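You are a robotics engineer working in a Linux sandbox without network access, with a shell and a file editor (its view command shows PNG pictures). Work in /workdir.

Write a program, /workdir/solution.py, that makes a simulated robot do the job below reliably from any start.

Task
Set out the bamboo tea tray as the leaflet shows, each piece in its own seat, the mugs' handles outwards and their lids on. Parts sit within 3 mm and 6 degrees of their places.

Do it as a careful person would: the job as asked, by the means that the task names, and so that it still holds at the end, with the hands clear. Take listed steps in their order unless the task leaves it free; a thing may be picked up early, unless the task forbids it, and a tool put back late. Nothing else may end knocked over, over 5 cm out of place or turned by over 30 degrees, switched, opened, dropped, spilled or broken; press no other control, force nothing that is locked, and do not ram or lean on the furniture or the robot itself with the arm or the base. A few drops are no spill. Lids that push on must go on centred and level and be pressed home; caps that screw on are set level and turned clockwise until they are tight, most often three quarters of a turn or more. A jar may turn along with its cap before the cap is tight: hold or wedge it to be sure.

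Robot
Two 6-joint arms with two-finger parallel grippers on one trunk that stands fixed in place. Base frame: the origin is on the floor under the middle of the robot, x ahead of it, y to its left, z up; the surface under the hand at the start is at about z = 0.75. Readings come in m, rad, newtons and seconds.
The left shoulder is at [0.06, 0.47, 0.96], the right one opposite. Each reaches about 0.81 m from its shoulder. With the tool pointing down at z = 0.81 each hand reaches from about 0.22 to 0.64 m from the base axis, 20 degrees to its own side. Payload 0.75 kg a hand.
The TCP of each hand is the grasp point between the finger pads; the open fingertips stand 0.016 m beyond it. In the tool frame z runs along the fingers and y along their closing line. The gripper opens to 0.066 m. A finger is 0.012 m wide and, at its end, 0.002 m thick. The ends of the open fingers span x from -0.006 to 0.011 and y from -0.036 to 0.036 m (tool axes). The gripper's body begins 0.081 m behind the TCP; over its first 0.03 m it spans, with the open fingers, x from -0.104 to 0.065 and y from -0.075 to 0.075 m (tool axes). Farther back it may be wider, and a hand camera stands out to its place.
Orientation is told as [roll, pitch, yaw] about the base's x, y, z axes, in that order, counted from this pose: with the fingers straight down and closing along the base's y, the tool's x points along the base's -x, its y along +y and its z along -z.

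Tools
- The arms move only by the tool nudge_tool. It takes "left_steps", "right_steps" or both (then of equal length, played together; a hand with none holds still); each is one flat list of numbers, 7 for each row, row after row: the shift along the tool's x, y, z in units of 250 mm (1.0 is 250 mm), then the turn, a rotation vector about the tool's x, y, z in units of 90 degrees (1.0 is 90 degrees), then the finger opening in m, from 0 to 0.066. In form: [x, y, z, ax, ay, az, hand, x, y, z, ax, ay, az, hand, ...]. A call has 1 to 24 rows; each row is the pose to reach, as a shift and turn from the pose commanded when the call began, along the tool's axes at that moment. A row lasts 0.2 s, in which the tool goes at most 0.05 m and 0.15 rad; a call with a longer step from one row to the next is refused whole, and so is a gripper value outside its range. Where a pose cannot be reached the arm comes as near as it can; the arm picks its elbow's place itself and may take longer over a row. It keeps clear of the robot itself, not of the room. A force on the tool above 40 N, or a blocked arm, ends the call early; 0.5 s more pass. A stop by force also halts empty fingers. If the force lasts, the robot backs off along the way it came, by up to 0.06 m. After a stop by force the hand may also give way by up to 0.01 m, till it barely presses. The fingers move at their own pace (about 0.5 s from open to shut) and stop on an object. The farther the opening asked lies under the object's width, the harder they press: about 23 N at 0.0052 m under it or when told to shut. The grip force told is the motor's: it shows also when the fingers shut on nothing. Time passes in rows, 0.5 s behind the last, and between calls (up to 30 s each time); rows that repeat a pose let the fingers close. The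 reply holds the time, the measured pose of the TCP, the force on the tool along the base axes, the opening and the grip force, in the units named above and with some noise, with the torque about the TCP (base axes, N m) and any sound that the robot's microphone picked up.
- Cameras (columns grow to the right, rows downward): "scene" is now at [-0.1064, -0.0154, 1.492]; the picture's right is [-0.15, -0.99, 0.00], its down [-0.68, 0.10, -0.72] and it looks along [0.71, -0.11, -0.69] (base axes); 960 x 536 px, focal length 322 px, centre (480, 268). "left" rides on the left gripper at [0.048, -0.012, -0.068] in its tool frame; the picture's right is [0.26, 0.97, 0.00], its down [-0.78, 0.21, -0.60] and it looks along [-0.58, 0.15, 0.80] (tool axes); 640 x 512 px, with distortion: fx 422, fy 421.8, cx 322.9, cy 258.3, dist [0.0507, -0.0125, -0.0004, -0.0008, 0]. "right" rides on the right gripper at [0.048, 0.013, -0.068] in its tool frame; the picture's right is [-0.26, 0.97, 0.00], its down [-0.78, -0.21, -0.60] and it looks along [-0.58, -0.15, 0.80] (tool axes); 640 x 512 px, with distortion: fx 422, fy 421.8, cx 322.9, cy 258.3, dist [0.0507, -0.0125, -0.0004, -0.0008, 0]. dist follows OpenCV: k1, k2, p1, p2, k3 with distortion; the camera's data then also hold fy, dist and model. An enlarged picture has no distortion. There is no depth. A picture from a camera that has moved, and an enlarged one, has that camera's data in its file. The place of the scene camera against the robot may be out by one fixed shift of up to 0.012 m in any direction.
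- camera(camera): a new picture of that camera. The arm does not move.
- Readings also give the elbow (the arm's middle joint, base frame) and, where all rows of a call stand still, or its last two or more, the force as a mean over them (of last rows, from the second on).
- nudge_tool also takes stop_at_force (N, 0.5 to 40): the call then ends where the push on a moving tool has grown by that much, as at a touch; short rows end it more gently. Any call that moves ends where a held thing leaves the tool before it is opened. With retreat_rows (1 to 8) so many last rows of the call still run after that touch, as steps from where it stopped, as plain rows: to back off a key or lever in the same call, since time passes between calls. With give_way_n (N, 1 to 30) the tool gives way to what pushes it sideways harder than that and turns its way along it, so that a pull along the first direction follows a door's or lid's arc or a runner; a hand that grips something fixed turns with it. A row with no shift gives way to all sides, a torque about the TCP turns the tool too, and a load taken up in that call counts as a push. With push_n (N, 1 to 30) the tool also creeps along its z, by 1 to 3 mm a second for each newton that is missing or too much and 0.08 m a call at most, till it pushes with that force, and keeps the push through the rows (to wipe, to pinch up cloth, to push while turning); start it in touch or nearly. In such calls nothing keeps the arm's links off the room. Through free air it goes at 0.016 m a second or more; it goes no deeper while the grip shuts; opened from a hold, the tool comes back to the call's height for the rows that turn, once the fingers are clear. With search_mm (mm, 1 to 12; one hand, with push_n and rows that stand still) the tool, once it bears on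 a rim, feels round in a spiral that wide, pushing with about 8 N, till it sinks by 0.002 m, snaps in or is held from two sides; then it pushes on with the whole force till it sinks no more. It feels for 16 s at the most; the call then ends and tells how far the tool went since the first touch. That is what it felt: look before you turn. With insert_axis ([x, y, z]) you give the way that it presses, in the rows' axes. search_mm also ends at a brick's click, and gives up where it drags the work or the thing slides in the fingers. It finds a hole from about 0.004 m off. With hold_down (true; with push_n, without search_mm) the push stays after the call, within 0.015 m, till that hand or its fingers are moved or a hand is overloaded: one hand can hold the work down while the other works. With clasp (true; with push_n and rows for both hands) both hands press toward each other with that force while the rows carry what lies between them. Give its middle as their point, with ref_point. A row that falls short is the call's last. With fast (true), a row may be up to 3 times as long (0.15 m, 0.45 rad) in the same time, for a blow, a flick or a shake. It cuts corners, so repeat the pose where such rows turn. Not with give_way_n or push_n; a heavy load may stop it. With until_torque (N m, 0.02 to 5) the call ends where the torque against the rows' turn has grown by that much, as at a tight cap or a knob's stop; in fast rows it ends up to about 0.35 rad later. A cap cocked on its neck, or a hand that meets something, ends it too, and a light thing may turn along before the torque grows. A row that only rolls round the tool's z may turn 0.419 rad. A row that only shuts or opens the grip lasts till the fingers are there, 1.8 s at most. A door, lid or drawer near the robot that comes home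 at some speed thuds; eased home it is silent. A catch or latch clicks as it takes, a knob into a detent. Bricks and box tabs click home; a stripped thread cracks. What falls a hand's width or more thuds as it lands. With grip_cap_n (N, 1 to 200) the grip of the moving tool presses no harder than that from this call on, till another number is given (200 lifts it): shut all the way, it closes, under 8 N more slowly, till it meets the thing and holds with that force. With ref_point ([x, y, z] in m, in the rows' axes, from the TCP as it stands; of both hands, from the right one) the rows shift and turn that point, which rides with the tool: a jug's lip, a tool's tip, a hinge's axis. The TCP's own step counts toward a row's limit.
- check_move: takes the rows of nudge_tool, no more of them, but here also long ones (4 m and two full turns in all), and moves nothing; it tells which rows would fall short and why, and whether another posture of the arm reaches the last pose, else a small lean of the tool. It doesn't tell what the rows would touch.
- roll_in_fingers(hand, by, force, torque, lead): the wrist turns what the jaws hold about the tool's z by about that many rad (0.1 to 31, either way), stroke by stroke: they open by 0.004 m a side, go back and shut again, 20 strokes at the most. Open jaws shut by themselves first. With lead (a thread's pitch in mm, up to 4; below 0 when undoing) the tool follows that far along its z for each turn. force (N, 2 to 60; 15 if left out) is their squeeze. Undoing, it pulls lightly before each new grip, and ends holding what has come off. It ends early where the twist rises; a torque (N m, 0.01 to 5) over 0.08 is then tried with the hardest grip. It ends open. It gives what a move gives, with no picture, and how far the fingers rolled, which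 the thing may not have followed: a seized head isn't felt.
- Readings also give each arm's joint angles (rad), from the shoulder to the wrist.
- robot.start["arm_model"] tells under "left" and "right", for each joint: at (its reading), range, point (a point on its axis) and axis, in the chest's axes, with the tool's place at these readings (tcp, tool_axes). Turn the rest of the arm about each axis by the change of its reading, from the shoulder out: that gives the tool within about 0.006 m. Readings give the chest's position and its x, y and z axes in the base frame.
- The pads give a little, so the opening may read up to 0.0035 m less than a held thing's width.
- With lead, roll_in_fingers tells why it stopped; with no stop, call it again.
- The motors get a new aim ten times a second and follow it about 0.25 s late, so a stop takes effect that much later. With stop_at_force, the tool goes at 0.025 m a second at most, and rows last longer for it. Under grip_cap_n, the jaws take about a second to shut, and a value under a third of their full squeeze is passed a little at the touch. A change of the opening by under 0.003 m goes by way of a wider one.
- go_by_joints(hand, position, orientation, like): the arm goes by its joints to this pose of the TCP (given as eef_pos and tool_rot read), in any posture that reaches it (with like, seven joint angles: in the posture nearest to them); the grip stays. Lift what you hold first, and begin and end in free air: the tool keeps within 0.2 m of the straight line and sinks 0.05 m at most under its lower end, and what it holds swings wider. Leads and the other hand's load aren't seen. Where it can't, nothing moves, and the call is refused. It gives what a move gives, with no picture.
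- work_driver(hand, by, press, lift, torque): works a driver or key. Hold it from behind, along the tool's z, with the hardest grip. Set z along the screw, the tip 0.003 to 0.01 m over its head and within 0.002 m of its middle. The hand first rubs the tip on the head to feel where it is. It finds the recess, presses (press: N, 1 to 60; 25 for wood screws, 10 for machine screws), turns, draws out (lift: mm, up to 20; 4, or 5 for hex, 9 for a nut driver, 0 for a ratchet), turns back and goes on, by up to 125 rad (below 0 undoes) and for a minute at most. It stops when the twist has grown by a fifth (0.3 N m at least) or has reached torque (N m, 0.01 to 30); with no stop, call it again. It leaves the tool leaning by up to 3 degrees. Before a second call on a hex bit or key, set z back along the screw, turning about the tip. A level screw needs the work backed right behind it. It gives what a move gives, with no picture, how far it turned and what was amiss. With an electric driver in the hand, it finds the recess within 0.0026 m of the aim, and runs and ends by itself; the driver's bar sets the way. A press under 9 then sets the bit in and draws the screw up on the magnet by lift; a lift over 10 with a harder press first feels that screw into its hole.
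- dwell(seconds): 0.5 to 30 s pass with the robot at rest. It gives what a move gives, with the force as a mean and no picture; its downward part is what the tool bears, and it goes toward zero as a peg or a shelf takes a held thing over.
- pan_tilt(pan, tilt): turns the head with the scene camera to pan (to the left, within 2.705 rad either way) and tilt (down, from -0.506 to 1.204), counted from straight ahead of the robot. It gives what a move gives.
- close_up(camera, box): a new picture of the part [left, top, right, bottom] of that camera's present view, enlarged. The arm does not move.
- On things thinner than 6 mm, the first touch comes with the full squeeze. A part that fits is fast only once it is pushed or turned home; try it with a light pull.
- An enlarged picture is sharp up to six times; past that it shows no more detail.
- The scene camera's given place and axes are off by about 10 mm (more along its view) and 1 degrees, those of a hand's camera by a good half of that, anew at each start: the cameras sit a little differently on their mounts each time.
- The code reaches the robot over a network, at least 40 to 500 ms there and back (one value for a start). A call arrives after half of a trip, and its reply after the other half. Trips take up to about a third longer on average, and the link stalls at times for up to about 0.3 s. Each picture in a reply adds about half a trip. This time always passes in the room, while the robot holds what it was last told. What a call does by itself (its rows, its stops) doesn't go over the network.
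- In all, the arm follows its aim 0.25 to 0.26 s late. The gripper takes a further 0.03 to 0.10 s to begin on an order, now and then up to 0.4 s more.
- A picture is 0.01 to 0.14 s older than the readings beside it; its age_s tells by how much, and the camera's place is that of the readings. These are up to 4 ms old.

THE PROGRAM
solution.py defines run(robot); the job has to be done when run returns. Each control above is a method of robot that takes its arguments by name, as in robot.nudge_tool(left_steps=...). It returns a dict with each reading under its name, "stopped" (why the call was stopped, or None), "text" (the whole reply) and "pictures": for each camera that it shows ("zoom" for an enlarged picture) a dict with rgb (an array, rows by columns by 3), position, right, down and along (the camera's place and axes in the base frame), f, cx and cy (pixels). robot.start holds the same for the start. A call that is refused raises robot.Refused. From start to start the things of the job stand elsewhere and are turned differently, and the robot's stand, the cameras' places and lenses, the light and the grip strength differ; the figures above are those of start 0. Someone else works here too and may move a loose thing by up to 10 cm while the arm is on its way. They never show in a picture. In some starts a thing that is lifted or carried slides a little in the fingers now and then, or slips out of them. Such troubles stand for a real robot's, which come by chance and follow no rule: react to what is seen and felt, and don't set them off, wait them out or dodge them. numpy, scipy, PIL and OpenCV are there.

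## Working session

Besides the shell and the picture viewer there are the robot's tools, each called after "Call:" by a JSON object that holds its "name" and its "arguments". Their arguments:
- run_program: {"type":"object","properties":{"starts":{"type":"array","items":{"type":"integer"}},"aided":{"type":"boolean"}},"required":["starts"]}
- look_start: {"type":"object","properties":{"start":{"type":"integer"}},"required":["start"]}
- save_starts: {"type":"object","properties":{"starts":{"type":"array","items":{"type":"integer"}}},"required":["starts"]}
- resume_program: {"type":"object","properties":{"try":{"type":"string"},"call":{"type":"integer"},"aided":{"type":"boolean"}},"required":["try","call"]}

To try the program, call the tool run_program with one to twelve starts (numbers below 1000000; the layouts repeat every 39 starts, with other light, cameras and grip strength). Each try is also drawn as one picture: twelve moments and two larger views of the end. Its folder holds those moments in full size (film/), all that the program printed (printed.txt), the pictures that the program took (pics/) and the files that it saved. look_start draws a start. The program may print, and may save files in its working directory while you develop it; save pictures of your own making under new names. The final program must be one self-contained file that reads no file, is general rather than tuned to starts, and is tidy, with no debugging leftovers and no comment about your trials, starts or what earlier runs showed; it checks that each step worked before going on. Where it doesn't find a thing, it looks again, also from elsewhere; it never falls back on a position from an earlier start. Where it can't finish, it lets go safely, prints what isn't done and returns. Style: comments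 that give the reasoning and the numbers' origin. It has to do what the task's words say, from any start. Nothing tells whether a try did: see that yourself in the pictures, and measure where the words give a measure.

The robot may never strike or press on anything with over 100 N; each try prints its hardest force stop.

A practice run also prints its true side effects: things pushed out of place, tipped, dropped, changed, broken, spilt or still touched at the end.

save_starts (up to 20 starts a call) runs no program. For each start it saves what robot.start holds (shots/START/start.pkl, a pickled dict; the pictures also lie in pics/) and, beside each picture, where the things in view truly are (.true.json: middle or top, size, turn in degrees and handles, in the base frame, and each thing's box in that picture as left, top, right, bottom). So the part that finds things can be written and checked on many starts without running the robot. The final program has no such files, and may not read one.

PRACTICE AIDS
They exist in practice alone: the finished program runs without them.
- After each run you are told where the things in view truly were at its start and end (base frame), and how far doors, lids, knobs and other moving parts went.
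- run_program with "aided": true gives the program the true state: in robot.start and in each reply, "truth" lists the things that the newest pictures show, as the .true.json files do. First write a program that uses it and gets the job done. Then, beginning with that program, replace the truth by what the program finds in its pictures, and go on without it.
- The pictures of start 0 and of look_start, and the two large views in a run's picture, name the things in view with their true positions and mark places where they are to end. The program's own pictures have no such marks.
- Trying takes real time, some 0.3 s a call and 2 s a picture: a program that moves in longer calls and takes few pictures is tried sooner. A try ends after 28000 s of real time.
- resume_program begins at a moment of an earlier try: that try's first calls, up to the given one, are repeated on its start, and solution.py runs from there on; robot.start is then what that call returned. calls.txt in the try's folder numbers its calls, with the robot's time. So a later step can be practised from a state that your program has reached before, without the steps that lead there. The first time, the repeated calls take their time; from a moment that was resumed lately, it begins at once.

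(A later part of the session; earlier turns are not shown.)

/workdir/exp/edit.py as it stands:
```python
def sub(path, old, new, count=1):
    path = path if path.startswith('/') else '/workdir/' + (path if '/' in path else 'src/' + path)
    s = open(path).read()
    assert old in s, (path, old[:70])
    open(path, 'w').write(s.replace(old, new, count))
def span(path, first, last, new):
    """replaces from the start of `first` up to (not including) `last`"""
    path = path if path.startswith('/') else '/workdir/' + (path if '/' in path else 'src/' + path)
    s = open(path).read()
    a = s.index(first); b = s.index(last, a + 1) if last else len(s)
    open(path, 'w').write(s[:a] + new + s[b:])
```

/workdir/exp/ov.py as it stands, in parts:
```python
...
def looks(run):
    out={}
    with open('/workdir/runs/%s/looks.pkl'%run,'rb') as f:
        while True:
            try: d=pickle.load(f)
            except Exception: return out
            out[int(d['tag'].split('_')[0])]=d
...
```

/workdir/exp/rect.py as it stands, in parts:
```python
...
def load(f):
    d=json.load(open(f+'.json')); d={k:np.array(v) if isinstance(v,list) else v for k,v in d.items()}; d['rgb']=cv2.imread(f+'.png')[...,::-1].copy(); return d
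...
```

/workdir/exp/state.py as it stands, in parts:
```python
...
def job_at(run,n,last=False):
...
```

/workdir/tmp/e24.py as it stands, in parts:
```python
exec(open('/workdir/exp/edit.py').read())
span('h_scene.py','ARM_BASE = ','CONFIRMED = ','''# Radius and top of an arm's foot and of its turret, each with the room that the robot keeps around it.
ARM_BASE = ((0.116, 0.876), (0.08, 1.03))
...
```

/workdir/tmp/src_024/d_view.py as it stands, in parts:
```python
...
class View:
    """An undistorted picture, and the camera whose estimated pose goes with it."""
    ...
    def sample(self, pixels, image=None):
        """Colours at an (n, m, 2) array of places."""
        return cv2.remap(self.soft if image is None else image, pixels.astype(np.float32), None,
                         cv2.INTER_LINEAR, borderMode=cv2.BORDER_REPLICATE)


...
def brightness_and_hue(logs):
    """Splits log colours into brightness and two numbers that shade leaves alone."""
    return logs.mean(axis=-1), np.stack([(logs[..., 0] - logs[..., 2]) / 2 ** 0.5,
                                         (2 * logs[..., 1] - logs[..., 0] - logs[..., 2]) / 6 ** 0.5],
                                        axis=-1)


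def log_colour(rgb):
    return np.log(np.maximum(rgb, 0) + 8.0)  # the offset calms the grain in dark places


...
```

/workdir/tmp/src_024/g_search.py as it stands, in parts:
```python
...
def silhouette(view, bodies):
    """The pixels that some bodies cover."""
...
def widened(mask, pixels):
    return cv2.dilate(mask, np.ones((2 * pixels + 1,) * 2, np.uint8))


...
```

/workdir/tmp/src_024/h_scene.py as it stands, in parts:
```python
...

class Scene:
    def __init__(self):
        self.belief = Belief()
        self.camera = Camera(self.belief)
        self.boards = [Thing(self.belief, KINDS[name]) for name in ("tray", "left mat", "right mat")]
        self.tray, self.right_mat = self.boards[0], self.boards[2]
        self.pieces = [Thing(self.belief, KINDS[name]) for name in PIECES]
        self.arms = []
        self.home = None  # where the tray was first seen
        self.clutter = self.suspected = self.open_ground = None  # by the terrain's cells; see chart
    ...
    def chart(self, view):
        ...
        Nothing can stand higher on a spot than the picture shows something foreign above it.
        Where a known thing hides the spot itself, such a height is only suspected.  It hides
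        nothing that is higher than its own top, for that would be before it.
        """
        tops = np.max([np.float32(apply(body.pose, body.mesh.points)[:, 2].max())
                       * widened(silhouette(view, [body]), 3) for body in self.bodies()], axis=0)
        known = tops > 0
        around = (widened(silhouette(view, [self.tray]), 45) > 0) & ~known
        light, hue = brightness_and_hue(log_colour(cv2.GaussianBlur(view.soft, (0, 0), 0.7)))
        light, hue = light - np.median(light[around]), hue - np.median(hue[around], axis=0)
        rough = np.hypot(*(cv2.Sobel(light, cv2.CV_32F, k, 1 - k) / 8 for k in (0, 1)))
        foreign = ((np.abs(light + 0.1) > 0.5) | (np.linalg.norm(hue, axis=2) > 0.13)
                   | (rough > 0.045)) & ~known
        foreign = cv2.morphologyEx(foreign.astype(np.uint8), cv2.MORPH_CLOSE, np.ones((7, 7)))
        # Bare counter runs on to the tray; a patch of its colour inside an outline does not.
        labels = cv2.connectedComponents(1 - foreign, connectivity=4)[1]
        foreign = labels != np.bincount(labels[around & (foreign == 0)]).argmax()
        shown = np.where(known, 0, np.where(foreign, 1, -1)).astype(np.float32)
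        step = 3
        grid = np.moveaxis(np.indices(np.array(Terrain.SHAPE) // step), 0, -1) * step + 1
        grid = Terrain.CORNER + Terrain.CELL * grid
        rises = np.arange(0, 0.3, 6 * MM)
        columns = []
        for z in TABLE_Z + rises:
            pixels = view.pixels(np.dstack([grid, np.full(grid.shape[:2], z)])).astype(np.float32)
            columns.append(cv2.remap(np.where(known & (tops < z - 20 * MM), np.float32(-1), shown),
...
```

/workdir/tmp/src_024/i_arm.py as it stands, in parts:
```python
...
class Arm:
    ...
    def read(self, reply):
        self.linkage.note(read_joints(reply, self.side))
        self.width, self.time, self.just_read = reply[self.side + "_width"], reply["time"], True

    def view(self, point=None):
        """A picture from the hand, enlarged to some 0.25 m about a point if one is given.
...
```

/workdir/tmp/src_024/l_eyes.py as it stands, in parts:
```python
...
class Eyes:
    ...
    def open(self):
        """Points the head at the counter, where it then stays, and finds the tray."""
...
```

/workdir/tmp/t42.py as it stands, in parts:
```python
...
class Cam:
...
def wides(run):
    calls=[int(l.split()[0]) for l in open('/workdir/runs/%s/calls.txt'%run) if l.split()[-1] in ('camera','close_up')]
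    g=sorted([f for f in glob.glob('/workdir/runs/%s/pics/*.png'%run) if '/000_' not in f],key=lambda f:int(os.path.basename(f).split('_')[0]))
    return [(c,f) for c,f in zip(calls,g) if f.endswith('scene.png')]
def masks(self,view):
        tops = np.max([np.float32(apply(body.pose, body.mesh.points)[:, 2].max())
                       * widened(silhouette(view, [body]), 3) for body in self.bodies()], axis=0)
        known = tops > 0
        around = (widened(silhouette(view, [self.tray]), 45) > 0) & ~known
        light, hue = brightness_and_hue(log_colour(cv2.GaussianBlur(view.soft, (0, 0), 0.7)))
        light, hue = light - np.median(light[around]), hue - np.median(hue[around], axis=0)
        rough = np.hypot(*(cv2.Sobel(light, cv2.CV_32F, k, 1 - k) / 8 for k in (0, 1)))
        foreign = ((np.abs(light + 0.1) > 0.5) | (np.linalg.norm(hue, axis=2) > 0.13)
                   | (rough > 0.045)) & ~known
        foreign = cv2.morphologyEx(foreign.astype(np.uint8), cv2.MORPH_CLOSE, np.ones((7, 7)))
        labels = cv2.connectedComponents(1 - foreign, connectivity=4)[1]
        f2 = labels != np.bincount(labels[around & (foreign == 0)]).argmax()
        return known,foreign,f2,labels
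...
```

View /workdir/tmp/a.png

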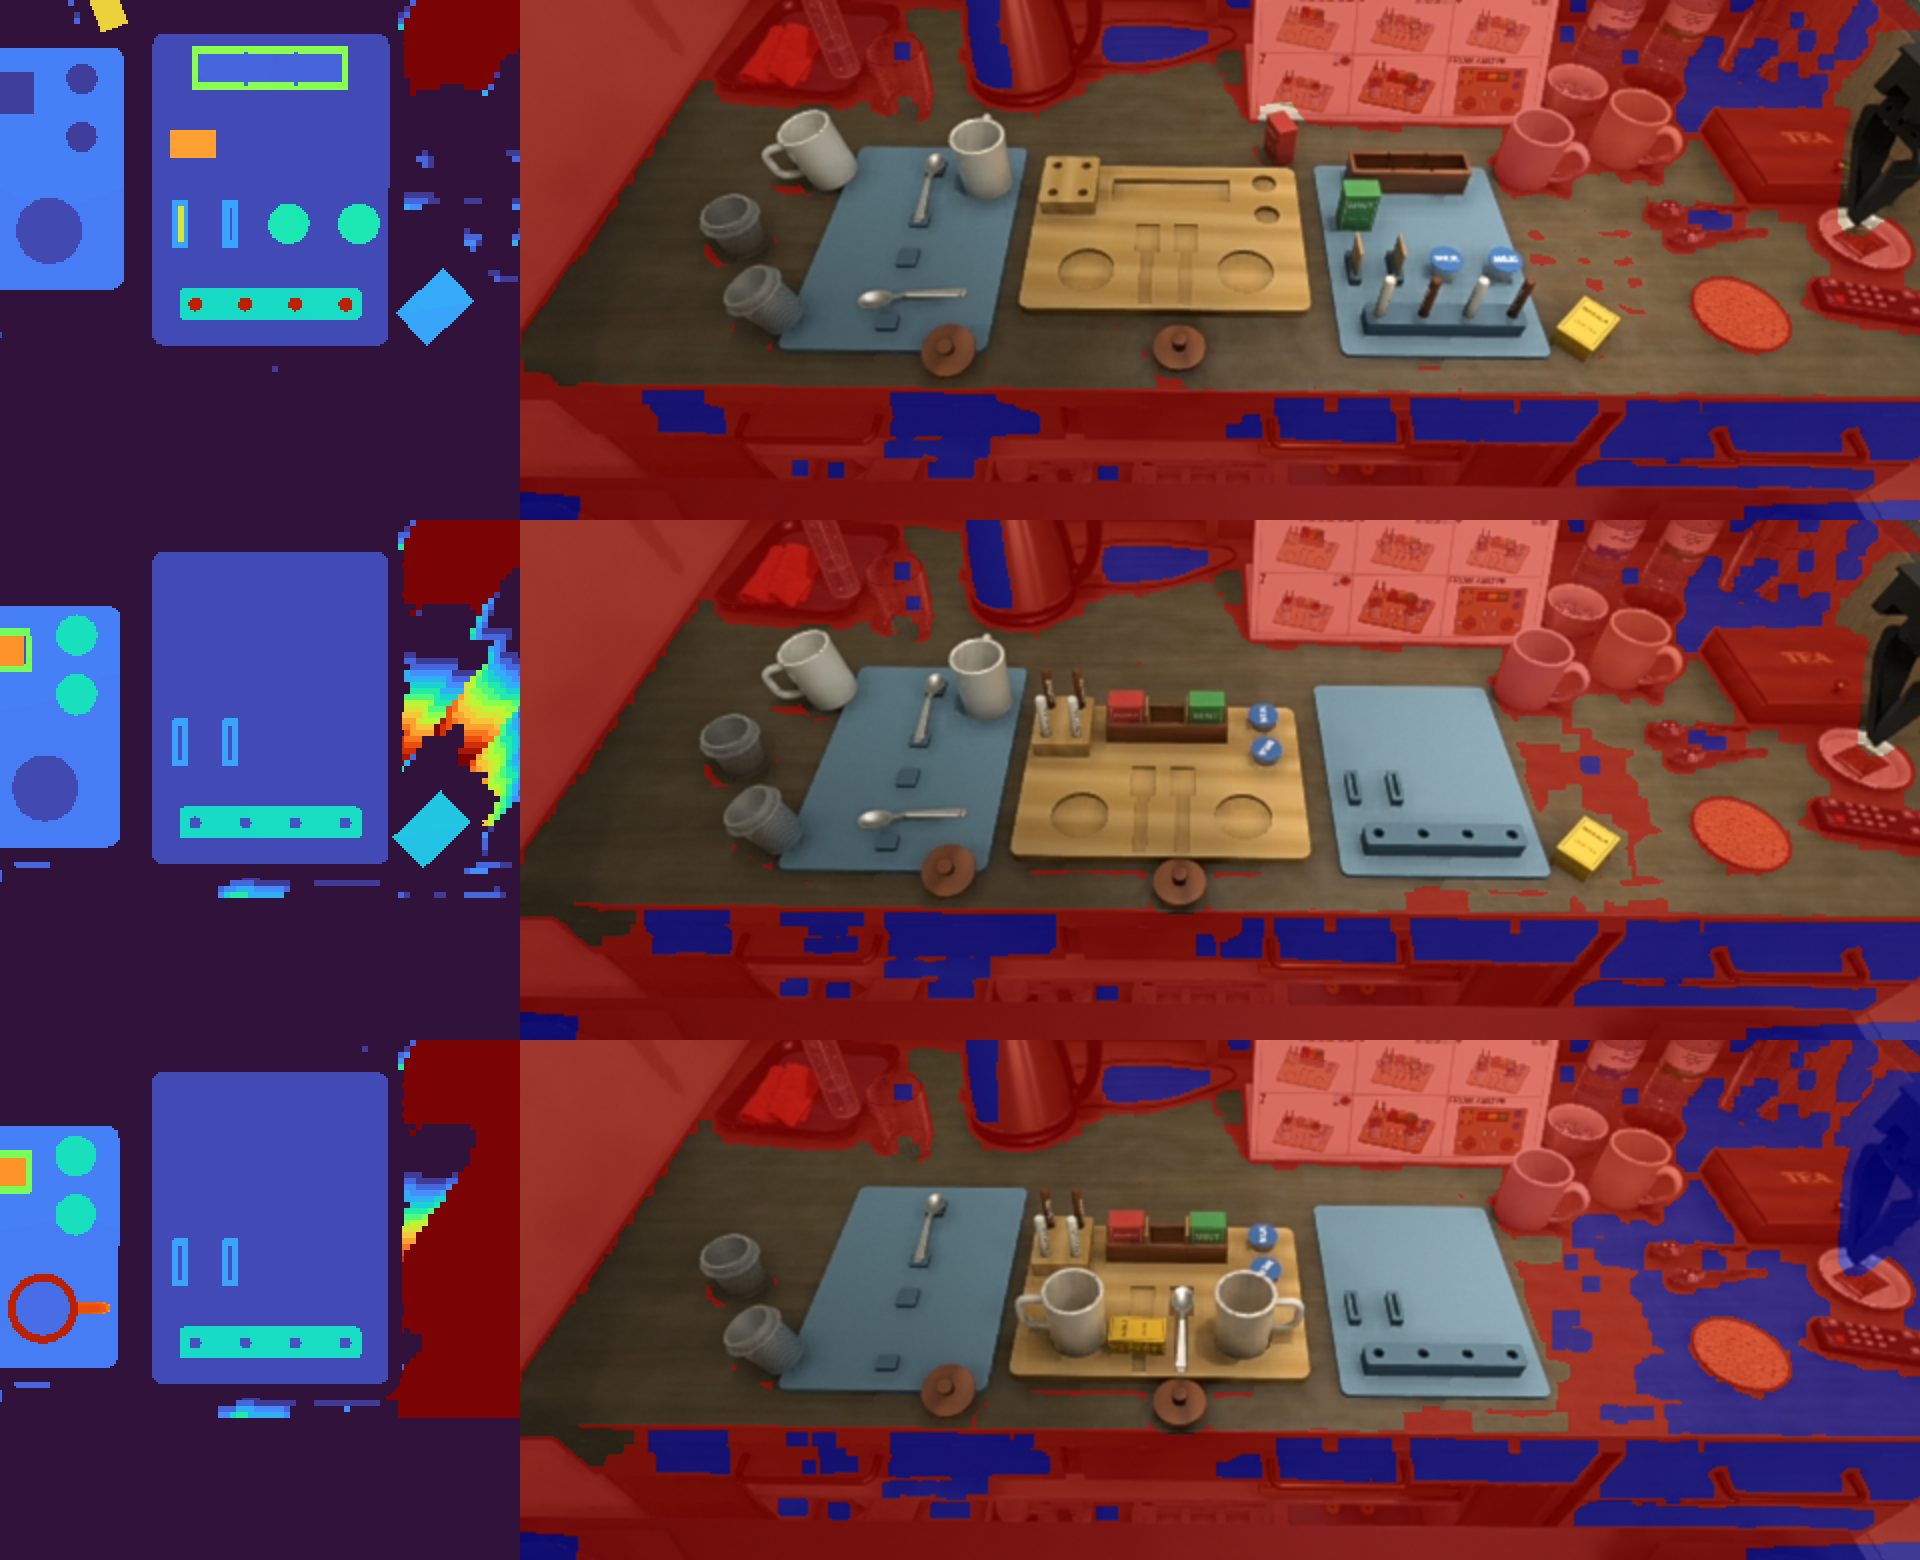

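```bash
cd /workdir && cat > tmp/e1.py <<'E'
exec(open('/workdir/exp/edit.py').read())
span('h_scene.py',"        light, hue = brightness_and_hue(log_colour(cv2.GaussianBlur(view.soft, (0, 0), 0.7)))","        foreign = labels != np.bincount(labels[around & (foreign == 0)]).argmax()\n","")
E
cat exp/edit.py; sed -n 1,24p src/h_scene.py
```

```text
def sub(path, old, new, count=1):
    path = path if path.startswith('/') else '/workdir/' + (path if '/' in path else 'src/' + path)
    s = open(path).read()
    assert old in s, (path, old[:70])
    open(path, 'w').write(s.replace(old, new, count))
def span(path, first, last, new):
    """replaces from the start of `first` up to (not including) `last`"""
    path = path if path.startswith('/') else '/workdir/' + (path if '/' in path else 'src/' + path)
    s = open(path).read()
    a = s.index(first); b = s.index(last, a + 1) if last else len(s)
    open(path, 'w').write(s[:a] + new + s[b:])


# --------------------------------------------------------------------------
# The scene: all things, kept up to date from the pictures.
# --------------------------------------------------------------------------

PIECES = (["red carton", "yellow carton", "green carton", "mug", "mug", "organiser"]
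          + ["infuser"] * 2 + ["lid"] * 2 + ["spoon"] * 2 + ["milk"] * 2
          + ["sugar stick"] * 2 + ["coffee stick"] * 2 + ["divider"] * 2)  # the plainest to see first
# The counter's working area, in m about where the tray first lies.
COUNTER_LOW, COUNTER_HIGH = np.array([-0.24, -0.66]), np.array([0.27, 0.64])
BASE_PLATE = (0.186, 0.838)  # the front and the top of the plate that carries the arms, each 5 mm out
# Radius and top of an arm's foot and of its turret, each with the room that the robot keeps around it.
ARM_BASE = ((0.116, 0.876), (0.08, 1.03))
CONFIRMED = 0.5  # support of a true fit is 0.6 to 1; that of a chance fit stays under 0.45
SURE = 0.75  # the merit of nine in ten true finds is higher; that of a look-alike stays lower


def fingers_alone(views):
    """A view that shows black what is dark in all of several views, and the rest like the counter."""
    light = np.max([view.soft.sum(axis=2) for view in views], axis=0)
    bright = cv2.threshold(np.uint8(np.clip(35 * np.log(light + 1), 0, 255)), 0, 1, cv2.THRESH_OTSU)[1]
    labels = cv2.connectedComponents(bright)[1]
    ground = np.uint8(labels == np.bincount(labels[bright > 0]).argmax())
```

```bash
cd /workdir && cat > tmp/e1.py <<'E'
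exec(open('/workdir/exp/edit.py').read())
span('h_scene.py',"        around = (widened(silhouette(view, [self.tray]), 45) > 0) & ~known","        shown = np.where(known, 0,",
"        foreign = foreign_in(view, known, (widened(silhouette(view, [self.tray]), 45) > 0) & ~known)\n")
sub('h_scene.py',"class Scene:\n",'''def foreign_in(view, known, sample):
    """Where a picture shows neither a known thing nor the counter, of which a sample of pixels is given.

    The lamps light the counter unevenly, so its brightness is followed outward from the sample.
    """
    light, hue = brightness_and_hue(log_colour(cv2.GaussianBlur(view.soft, (0, 0), 0.7)))
    light, hue = light - np.median(light[sample]), hue - np.median(hue[sample], axis=0)
    rough = np.hypot(*(cv2.Sobel(light, cv2.CV_32F, k, 1 - k) / 8 for k in (0, 1)))
    unlike, level = (np.linalg.norm(hue, axis=2) > 0.13) | (rough > 0.045), 0.0
    for _ in range(3):
        foreign = (unlike | (light < -0.6) | (light > np.maximum(level, 0) + 0.4)) & ~known
        foreign = cv2.morphologyEx(foreign.astype(np.uint8), cv2.MORPH_CLOSE, np.ones((7, 7)))
        # Bare counter runs on to the sample; a patch of its colour inside an outline does not.
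        labels = cv2.connectedComponents(1 - foreign, connectivity=4)[1]
        foreign = labels != np.bincount(labels[sample & (foreign == 0)]).argmax()
        bare = np.float32(~foreign & ~known)
        level = cv2.blur(light * bare, (81, 81)) / (cv2.blur(bare, (81, 81)) + 0.02)
    return foreign


class Scene:
''')
E
python3 tmp/e1.py; cat > tmp/t43.py <<'E'
import sys; sys.argv=sys.argv[:1]
exec(open('/workdir/tmp/t42.py').read())
res=[]
for r in sorted(glob.glob('/workdir/runs/0[12]*_start*/looks.pkl')):
    run=r.split('/')[-2]
    if run<'016': continue
    try: W=[w for w in wides(run) if w[0]>40]
    except Exception as e: print(run,e); continue
    if not W: continue
    L=looks(run)
    c,f=W[min(1,len(W)-1)]
    job=job_at(run,c); d=L[max(k for k in L if k<=c and L[k]['tag'].endswith('_zoom'))]; v=View(load(f),Cam(d['cam']))
    class A:
        veils=Arm.veils; fingers=Arm.fingers; held=None
    job.scene.arms=[]
    for s_,p,w,pl in d['arms']:
        a=A(); a.side,a.pose,a.width,a.linkage=s_,p,w,A(); a.linkage.places=pl; job.scene.arms.append(a)
    known,foreign,f2,labels=masks(job.scene,v)
    new=foreign_in(v,known,(widened(silhouette(v, [job.scene.tray]), 45) > 0) & ~known)
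    im=cv2.imread(f); im[new]=im[new]//2+[0,0,70]; m=f2&~new&~known; im[m]=im[m]//2+[0,90,0]; m2=new&~f2; im[m2]=[255,0,0]
    cv2.putText(im,run,(160,120),0,0.6,(255,255,255))
    res.append((m.sum(),run,im[100:400,0:960])); print(run,m.sum(),m2.sum(),end='; ',flush=True)
res.sort(key=lambda x:-x[0])
ims=[r[2] for r in res[:12]]
cv2.imwrite('/workdir/tmp/a.png',np.vstack([np.hstack(ims[i:i+2]) for i in range(0,12,2)]))
E
time python3 tmp/t43.py
```

```text
023_start122 0 0; 023_start42 236 0; 023_start53 19 0; 023_start55 0 0; 023_start61 0 0; 023_start71 0 0; 023_start72 0 0; 023_start74 0 0; 023_start75 0 0; 023_start76 0 0; 023_start77 2 0; 024_start116 0 0; 024_start161 0 0; 024_start41 277 0; 024_start45 0 0; 024_start47 0 0; 024_start49 0 0; 024_start51 0 0; 024_start52 791 0; 024_start54 0 0; 024_start78 22336 0; 024_start85 1 0; 024_start92 0 0; 
real	0m6.501s
user	0m5.521s
sys	0m0.909s
```

View /workdir/tmp/a.png

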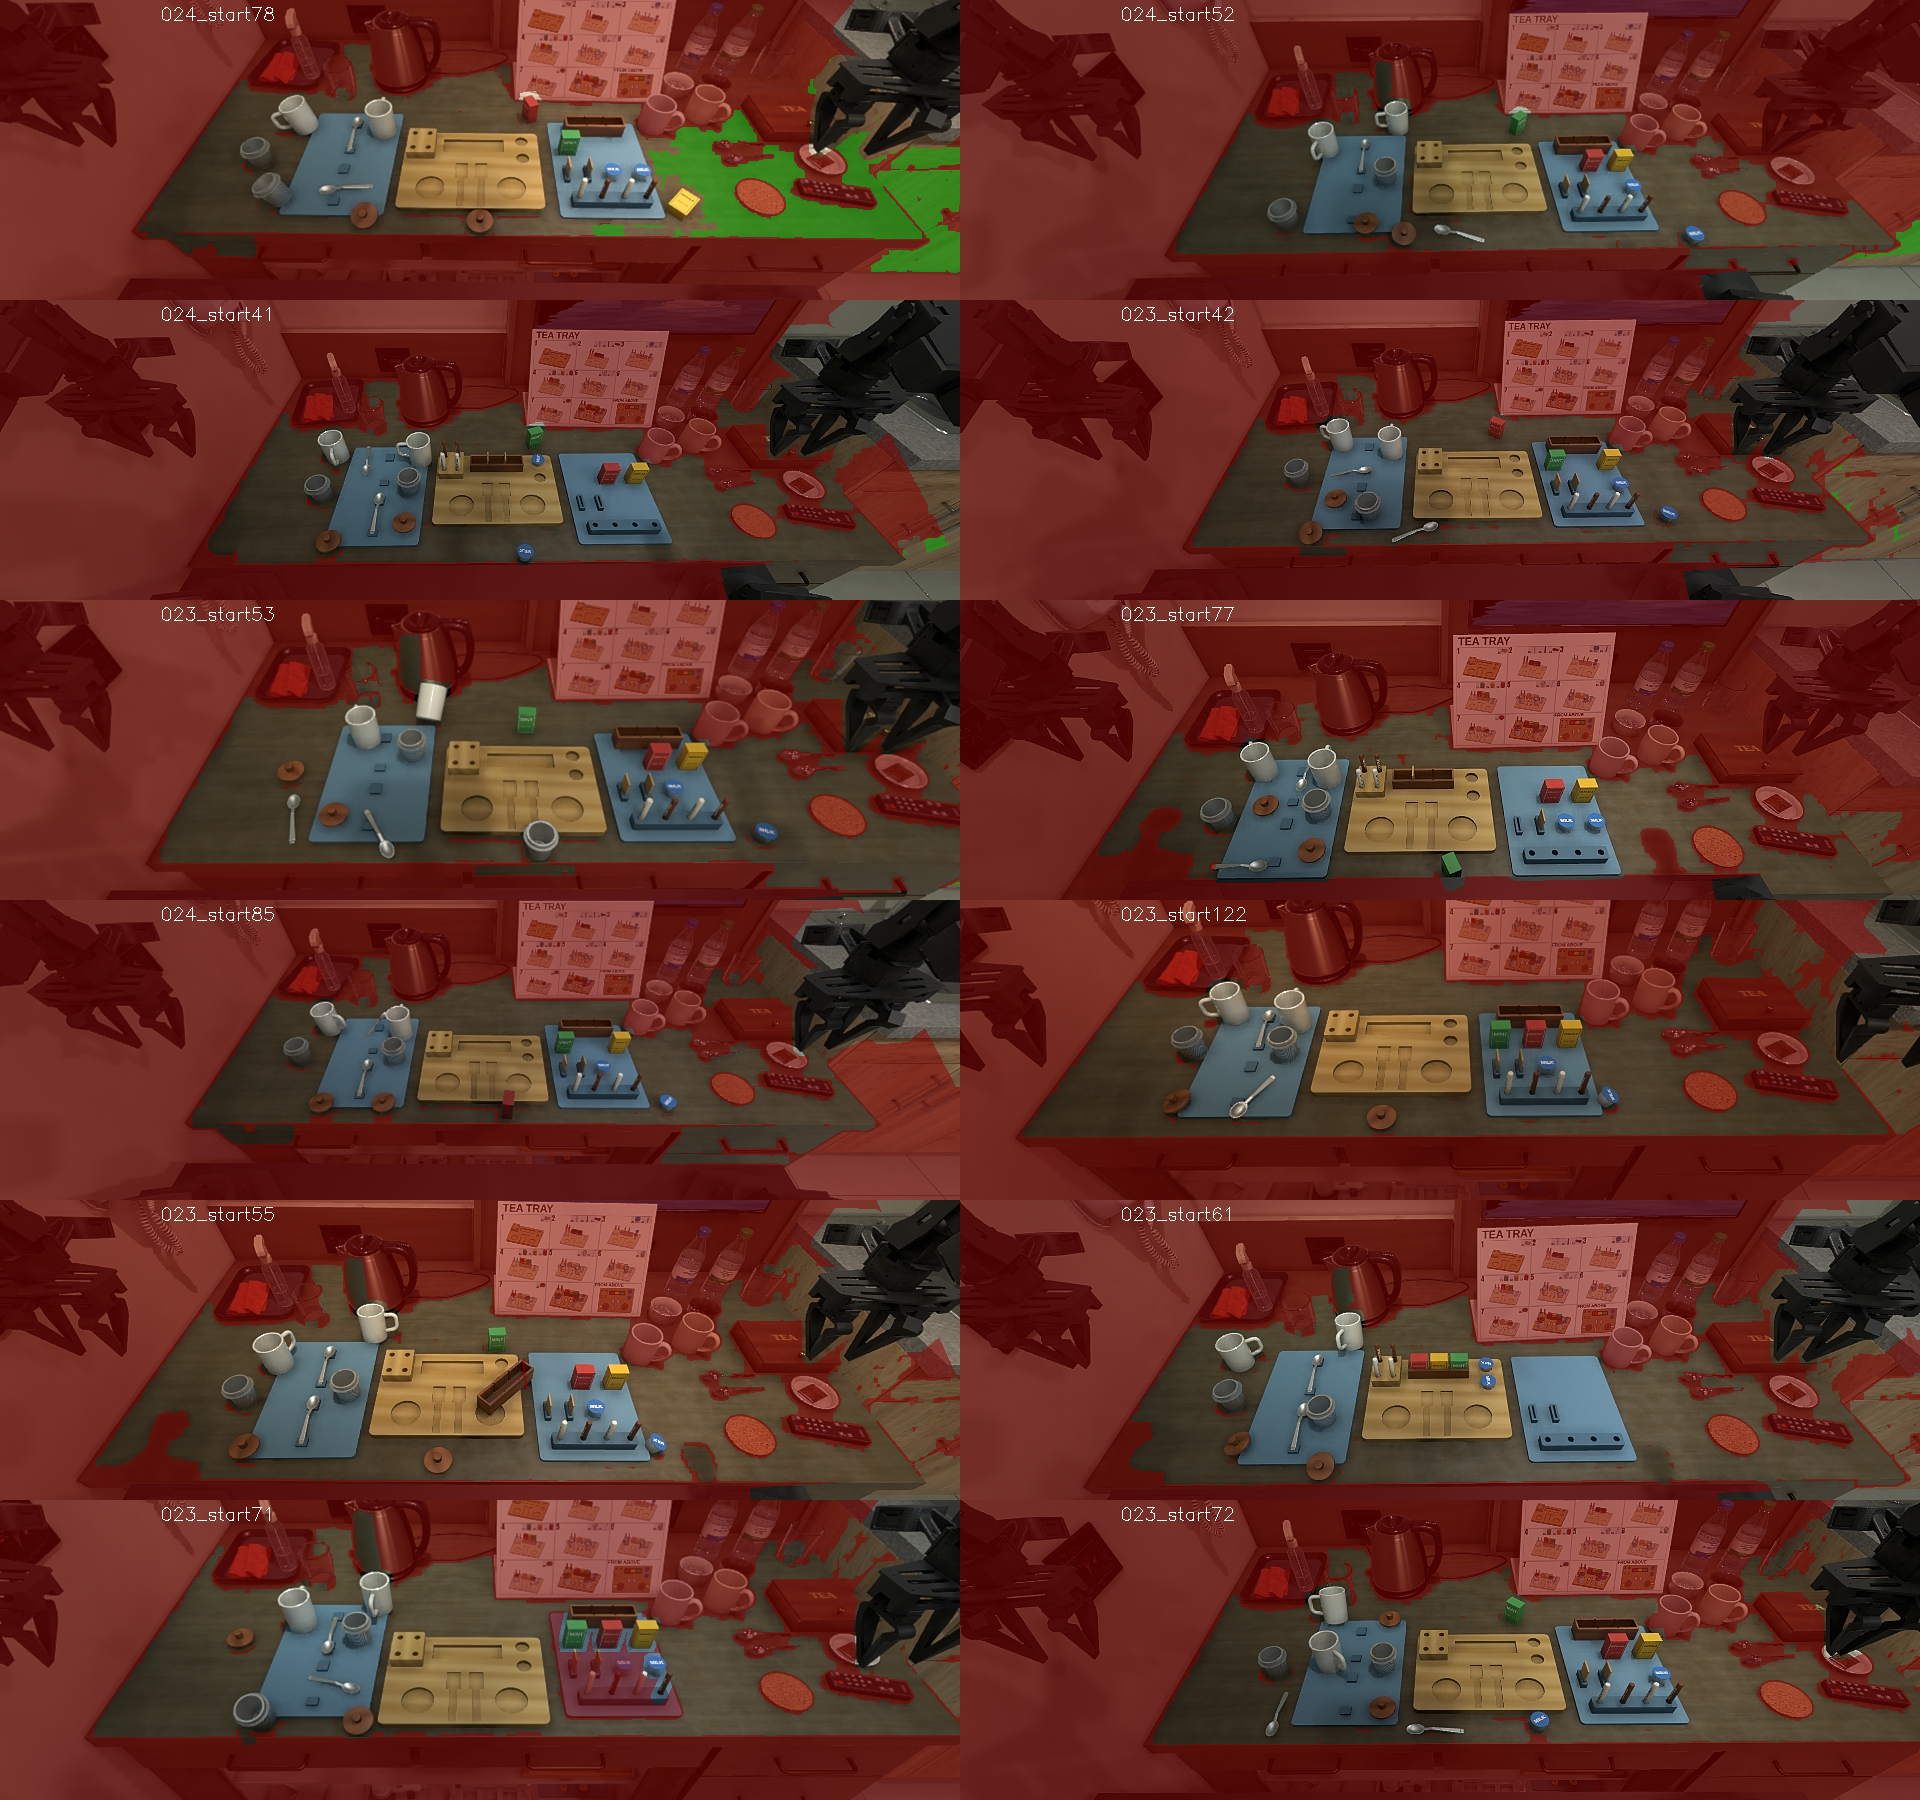

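```bash
cd /workdir && python3 - <<'E'
exec(open('/workdir/exp/edit.py').read())
sub('h_scene.py',"(unlike | (light < -0.6) | (light > np.maximum(level, 0) + 0.4)) & ~known","(unlike | (light < np.minimum(level, 0) - 0.6) | (light > np.maximum(level, 0) + 0.4)) & ~known")
E
python3 tmp/t43.py
```

```text
023_start122 4 0; 023_start42 236 0; 023_start53 19 0; 023_start55 3616 0; 023_start61 2611 0; 023_start71 4192 0; 023_start72 26 0; 023_start74 28 0; 023_start75 1644 0; 023_start76 3165 0; 023_start77 31053 0; 024_start116 0 0; 024_start161 0 0; 024_start41 806 0; 024_start45 3180 0; 024_start47 1574 0; 024_start49 519 0; 024_start51 1876 0; 024_start52 794 0; 024_start54 822 0; 024_start78 22676 0; 024_start85 1 0; 024_start92 0 0; 
```

View /workdir/tmp/a.png

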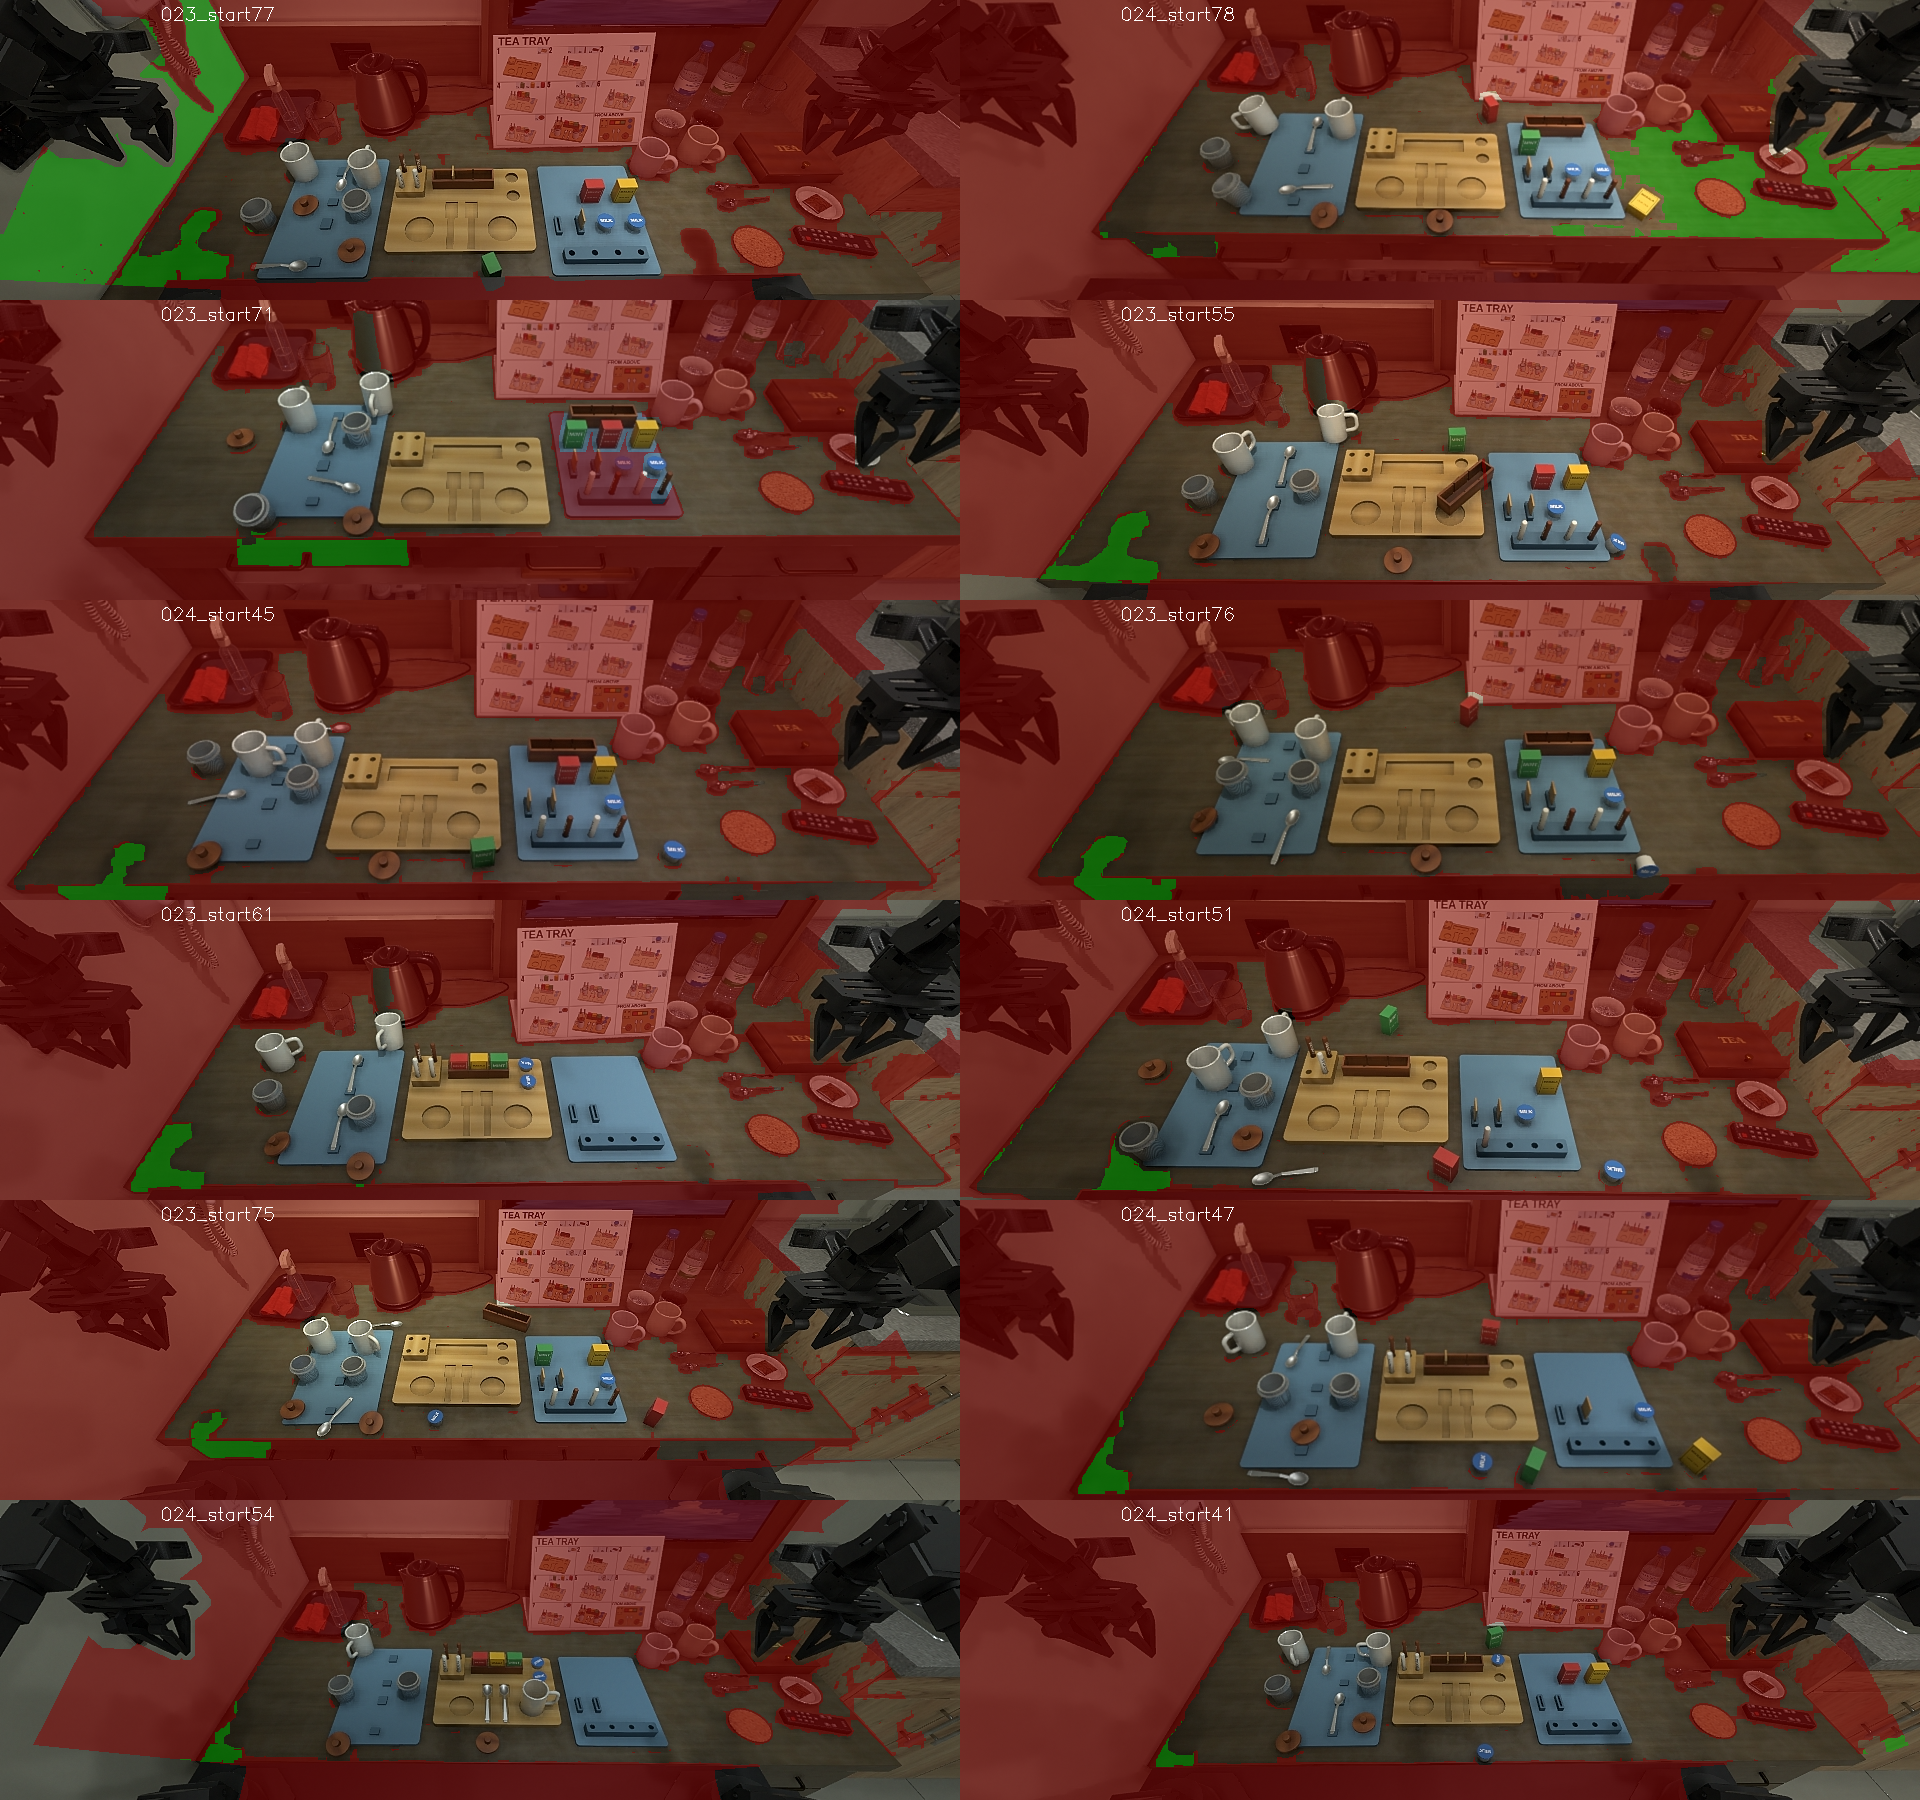

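```bash
cd /workdir && grep -n "def on_counter" -A6 src/h_scene.py; grep -n "def on_level" -A6 src/d_view.py; grep -n "set_fingers\|\.holds\|\.within" src/*.py | cut -c1-170; cat build.sh
```

```text
88:    def on_counter(self, points):
89-        if self.home is None:
90-            return np.all(np.abs(points[..., :2] - [0.55, 0]) < [0.45, 0.8], axis=-1)
91-        local = points[..., :2] - self.home[:2]
92-        return np.all((local > COUNTER_LOW) & (local < COUNTER_HIGH), axis=-1)
93-
94-    def brink(self, points):
50:    def on_level(self, pixels, z):
51-        rays = self.rays(np.asarray(pixels, float)) @ self.pose[:3, :3].T
52-        return self.pose[:3, 3] + rays * (z - self.pose[2, 3]) / rays[..., 2:]
53-
54-    def inside(self, pixels, border=0.0):
55-        return np.all((pixels >= border) & (pixels <= self.size - 1 - border), axis=-1)
56-
src/i_arm.py:272:    def set_fingers(self, opening):
src/i_arm.py:285:        self.set_fingers(opening)
src/k_route.py:19:        self.depth, self.slack, self.within = depth * MM, slack * MM, within * MM
src/k_route.py:42:        while np.isfinite(self.within) and isinstance(lowest.base, Seat):
src/k_route.py:76:        if not self.holds(piece):
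src/n_carry.py:57:        arm.set_fingers(0)
src/n_carry.py:80:        if self.seat.holds(piece):
src/n_carry.py:218:            if down and (np.linalg.norm(strayed) < seat.within + 0.2 * MM * attempt or attempt > 4):
src/o_job.py:121:        arm.set_fingers(0)
src/o_job.py:142:                seat.piece = next(filter(seat.holds, self.scene.pieces), None)
src/o_job.py:341:                        votes[seat] += 1 if verdicts[seat.piece] and seat.holds(seat.piece) else -1
#!/bin/sh
# build.sh dev|final : joins src/*.py into solution.py (dev adds the logging hooks)
cd /workdir
if [ "$1" = final ]; then cat src/*.py > solution.py; else
  (echo "import os; os.environ.update(OMP_NUM_THREADS='1',OPENBLAS_NUM_THREADS='1')"; cat src/*.py exp/hooks.py) |
  sed 's/^        if fit.presence < CONFIRMED:/        thing.fit = fit\n&/; s/^        votes = collections.Counter()/        votes = self.votes = collections.Counter()/' > solution.py; fi
python3 -c "compile(open('/workdir/solution.py').read(),'s','exec')" && wc -l solution.py
```

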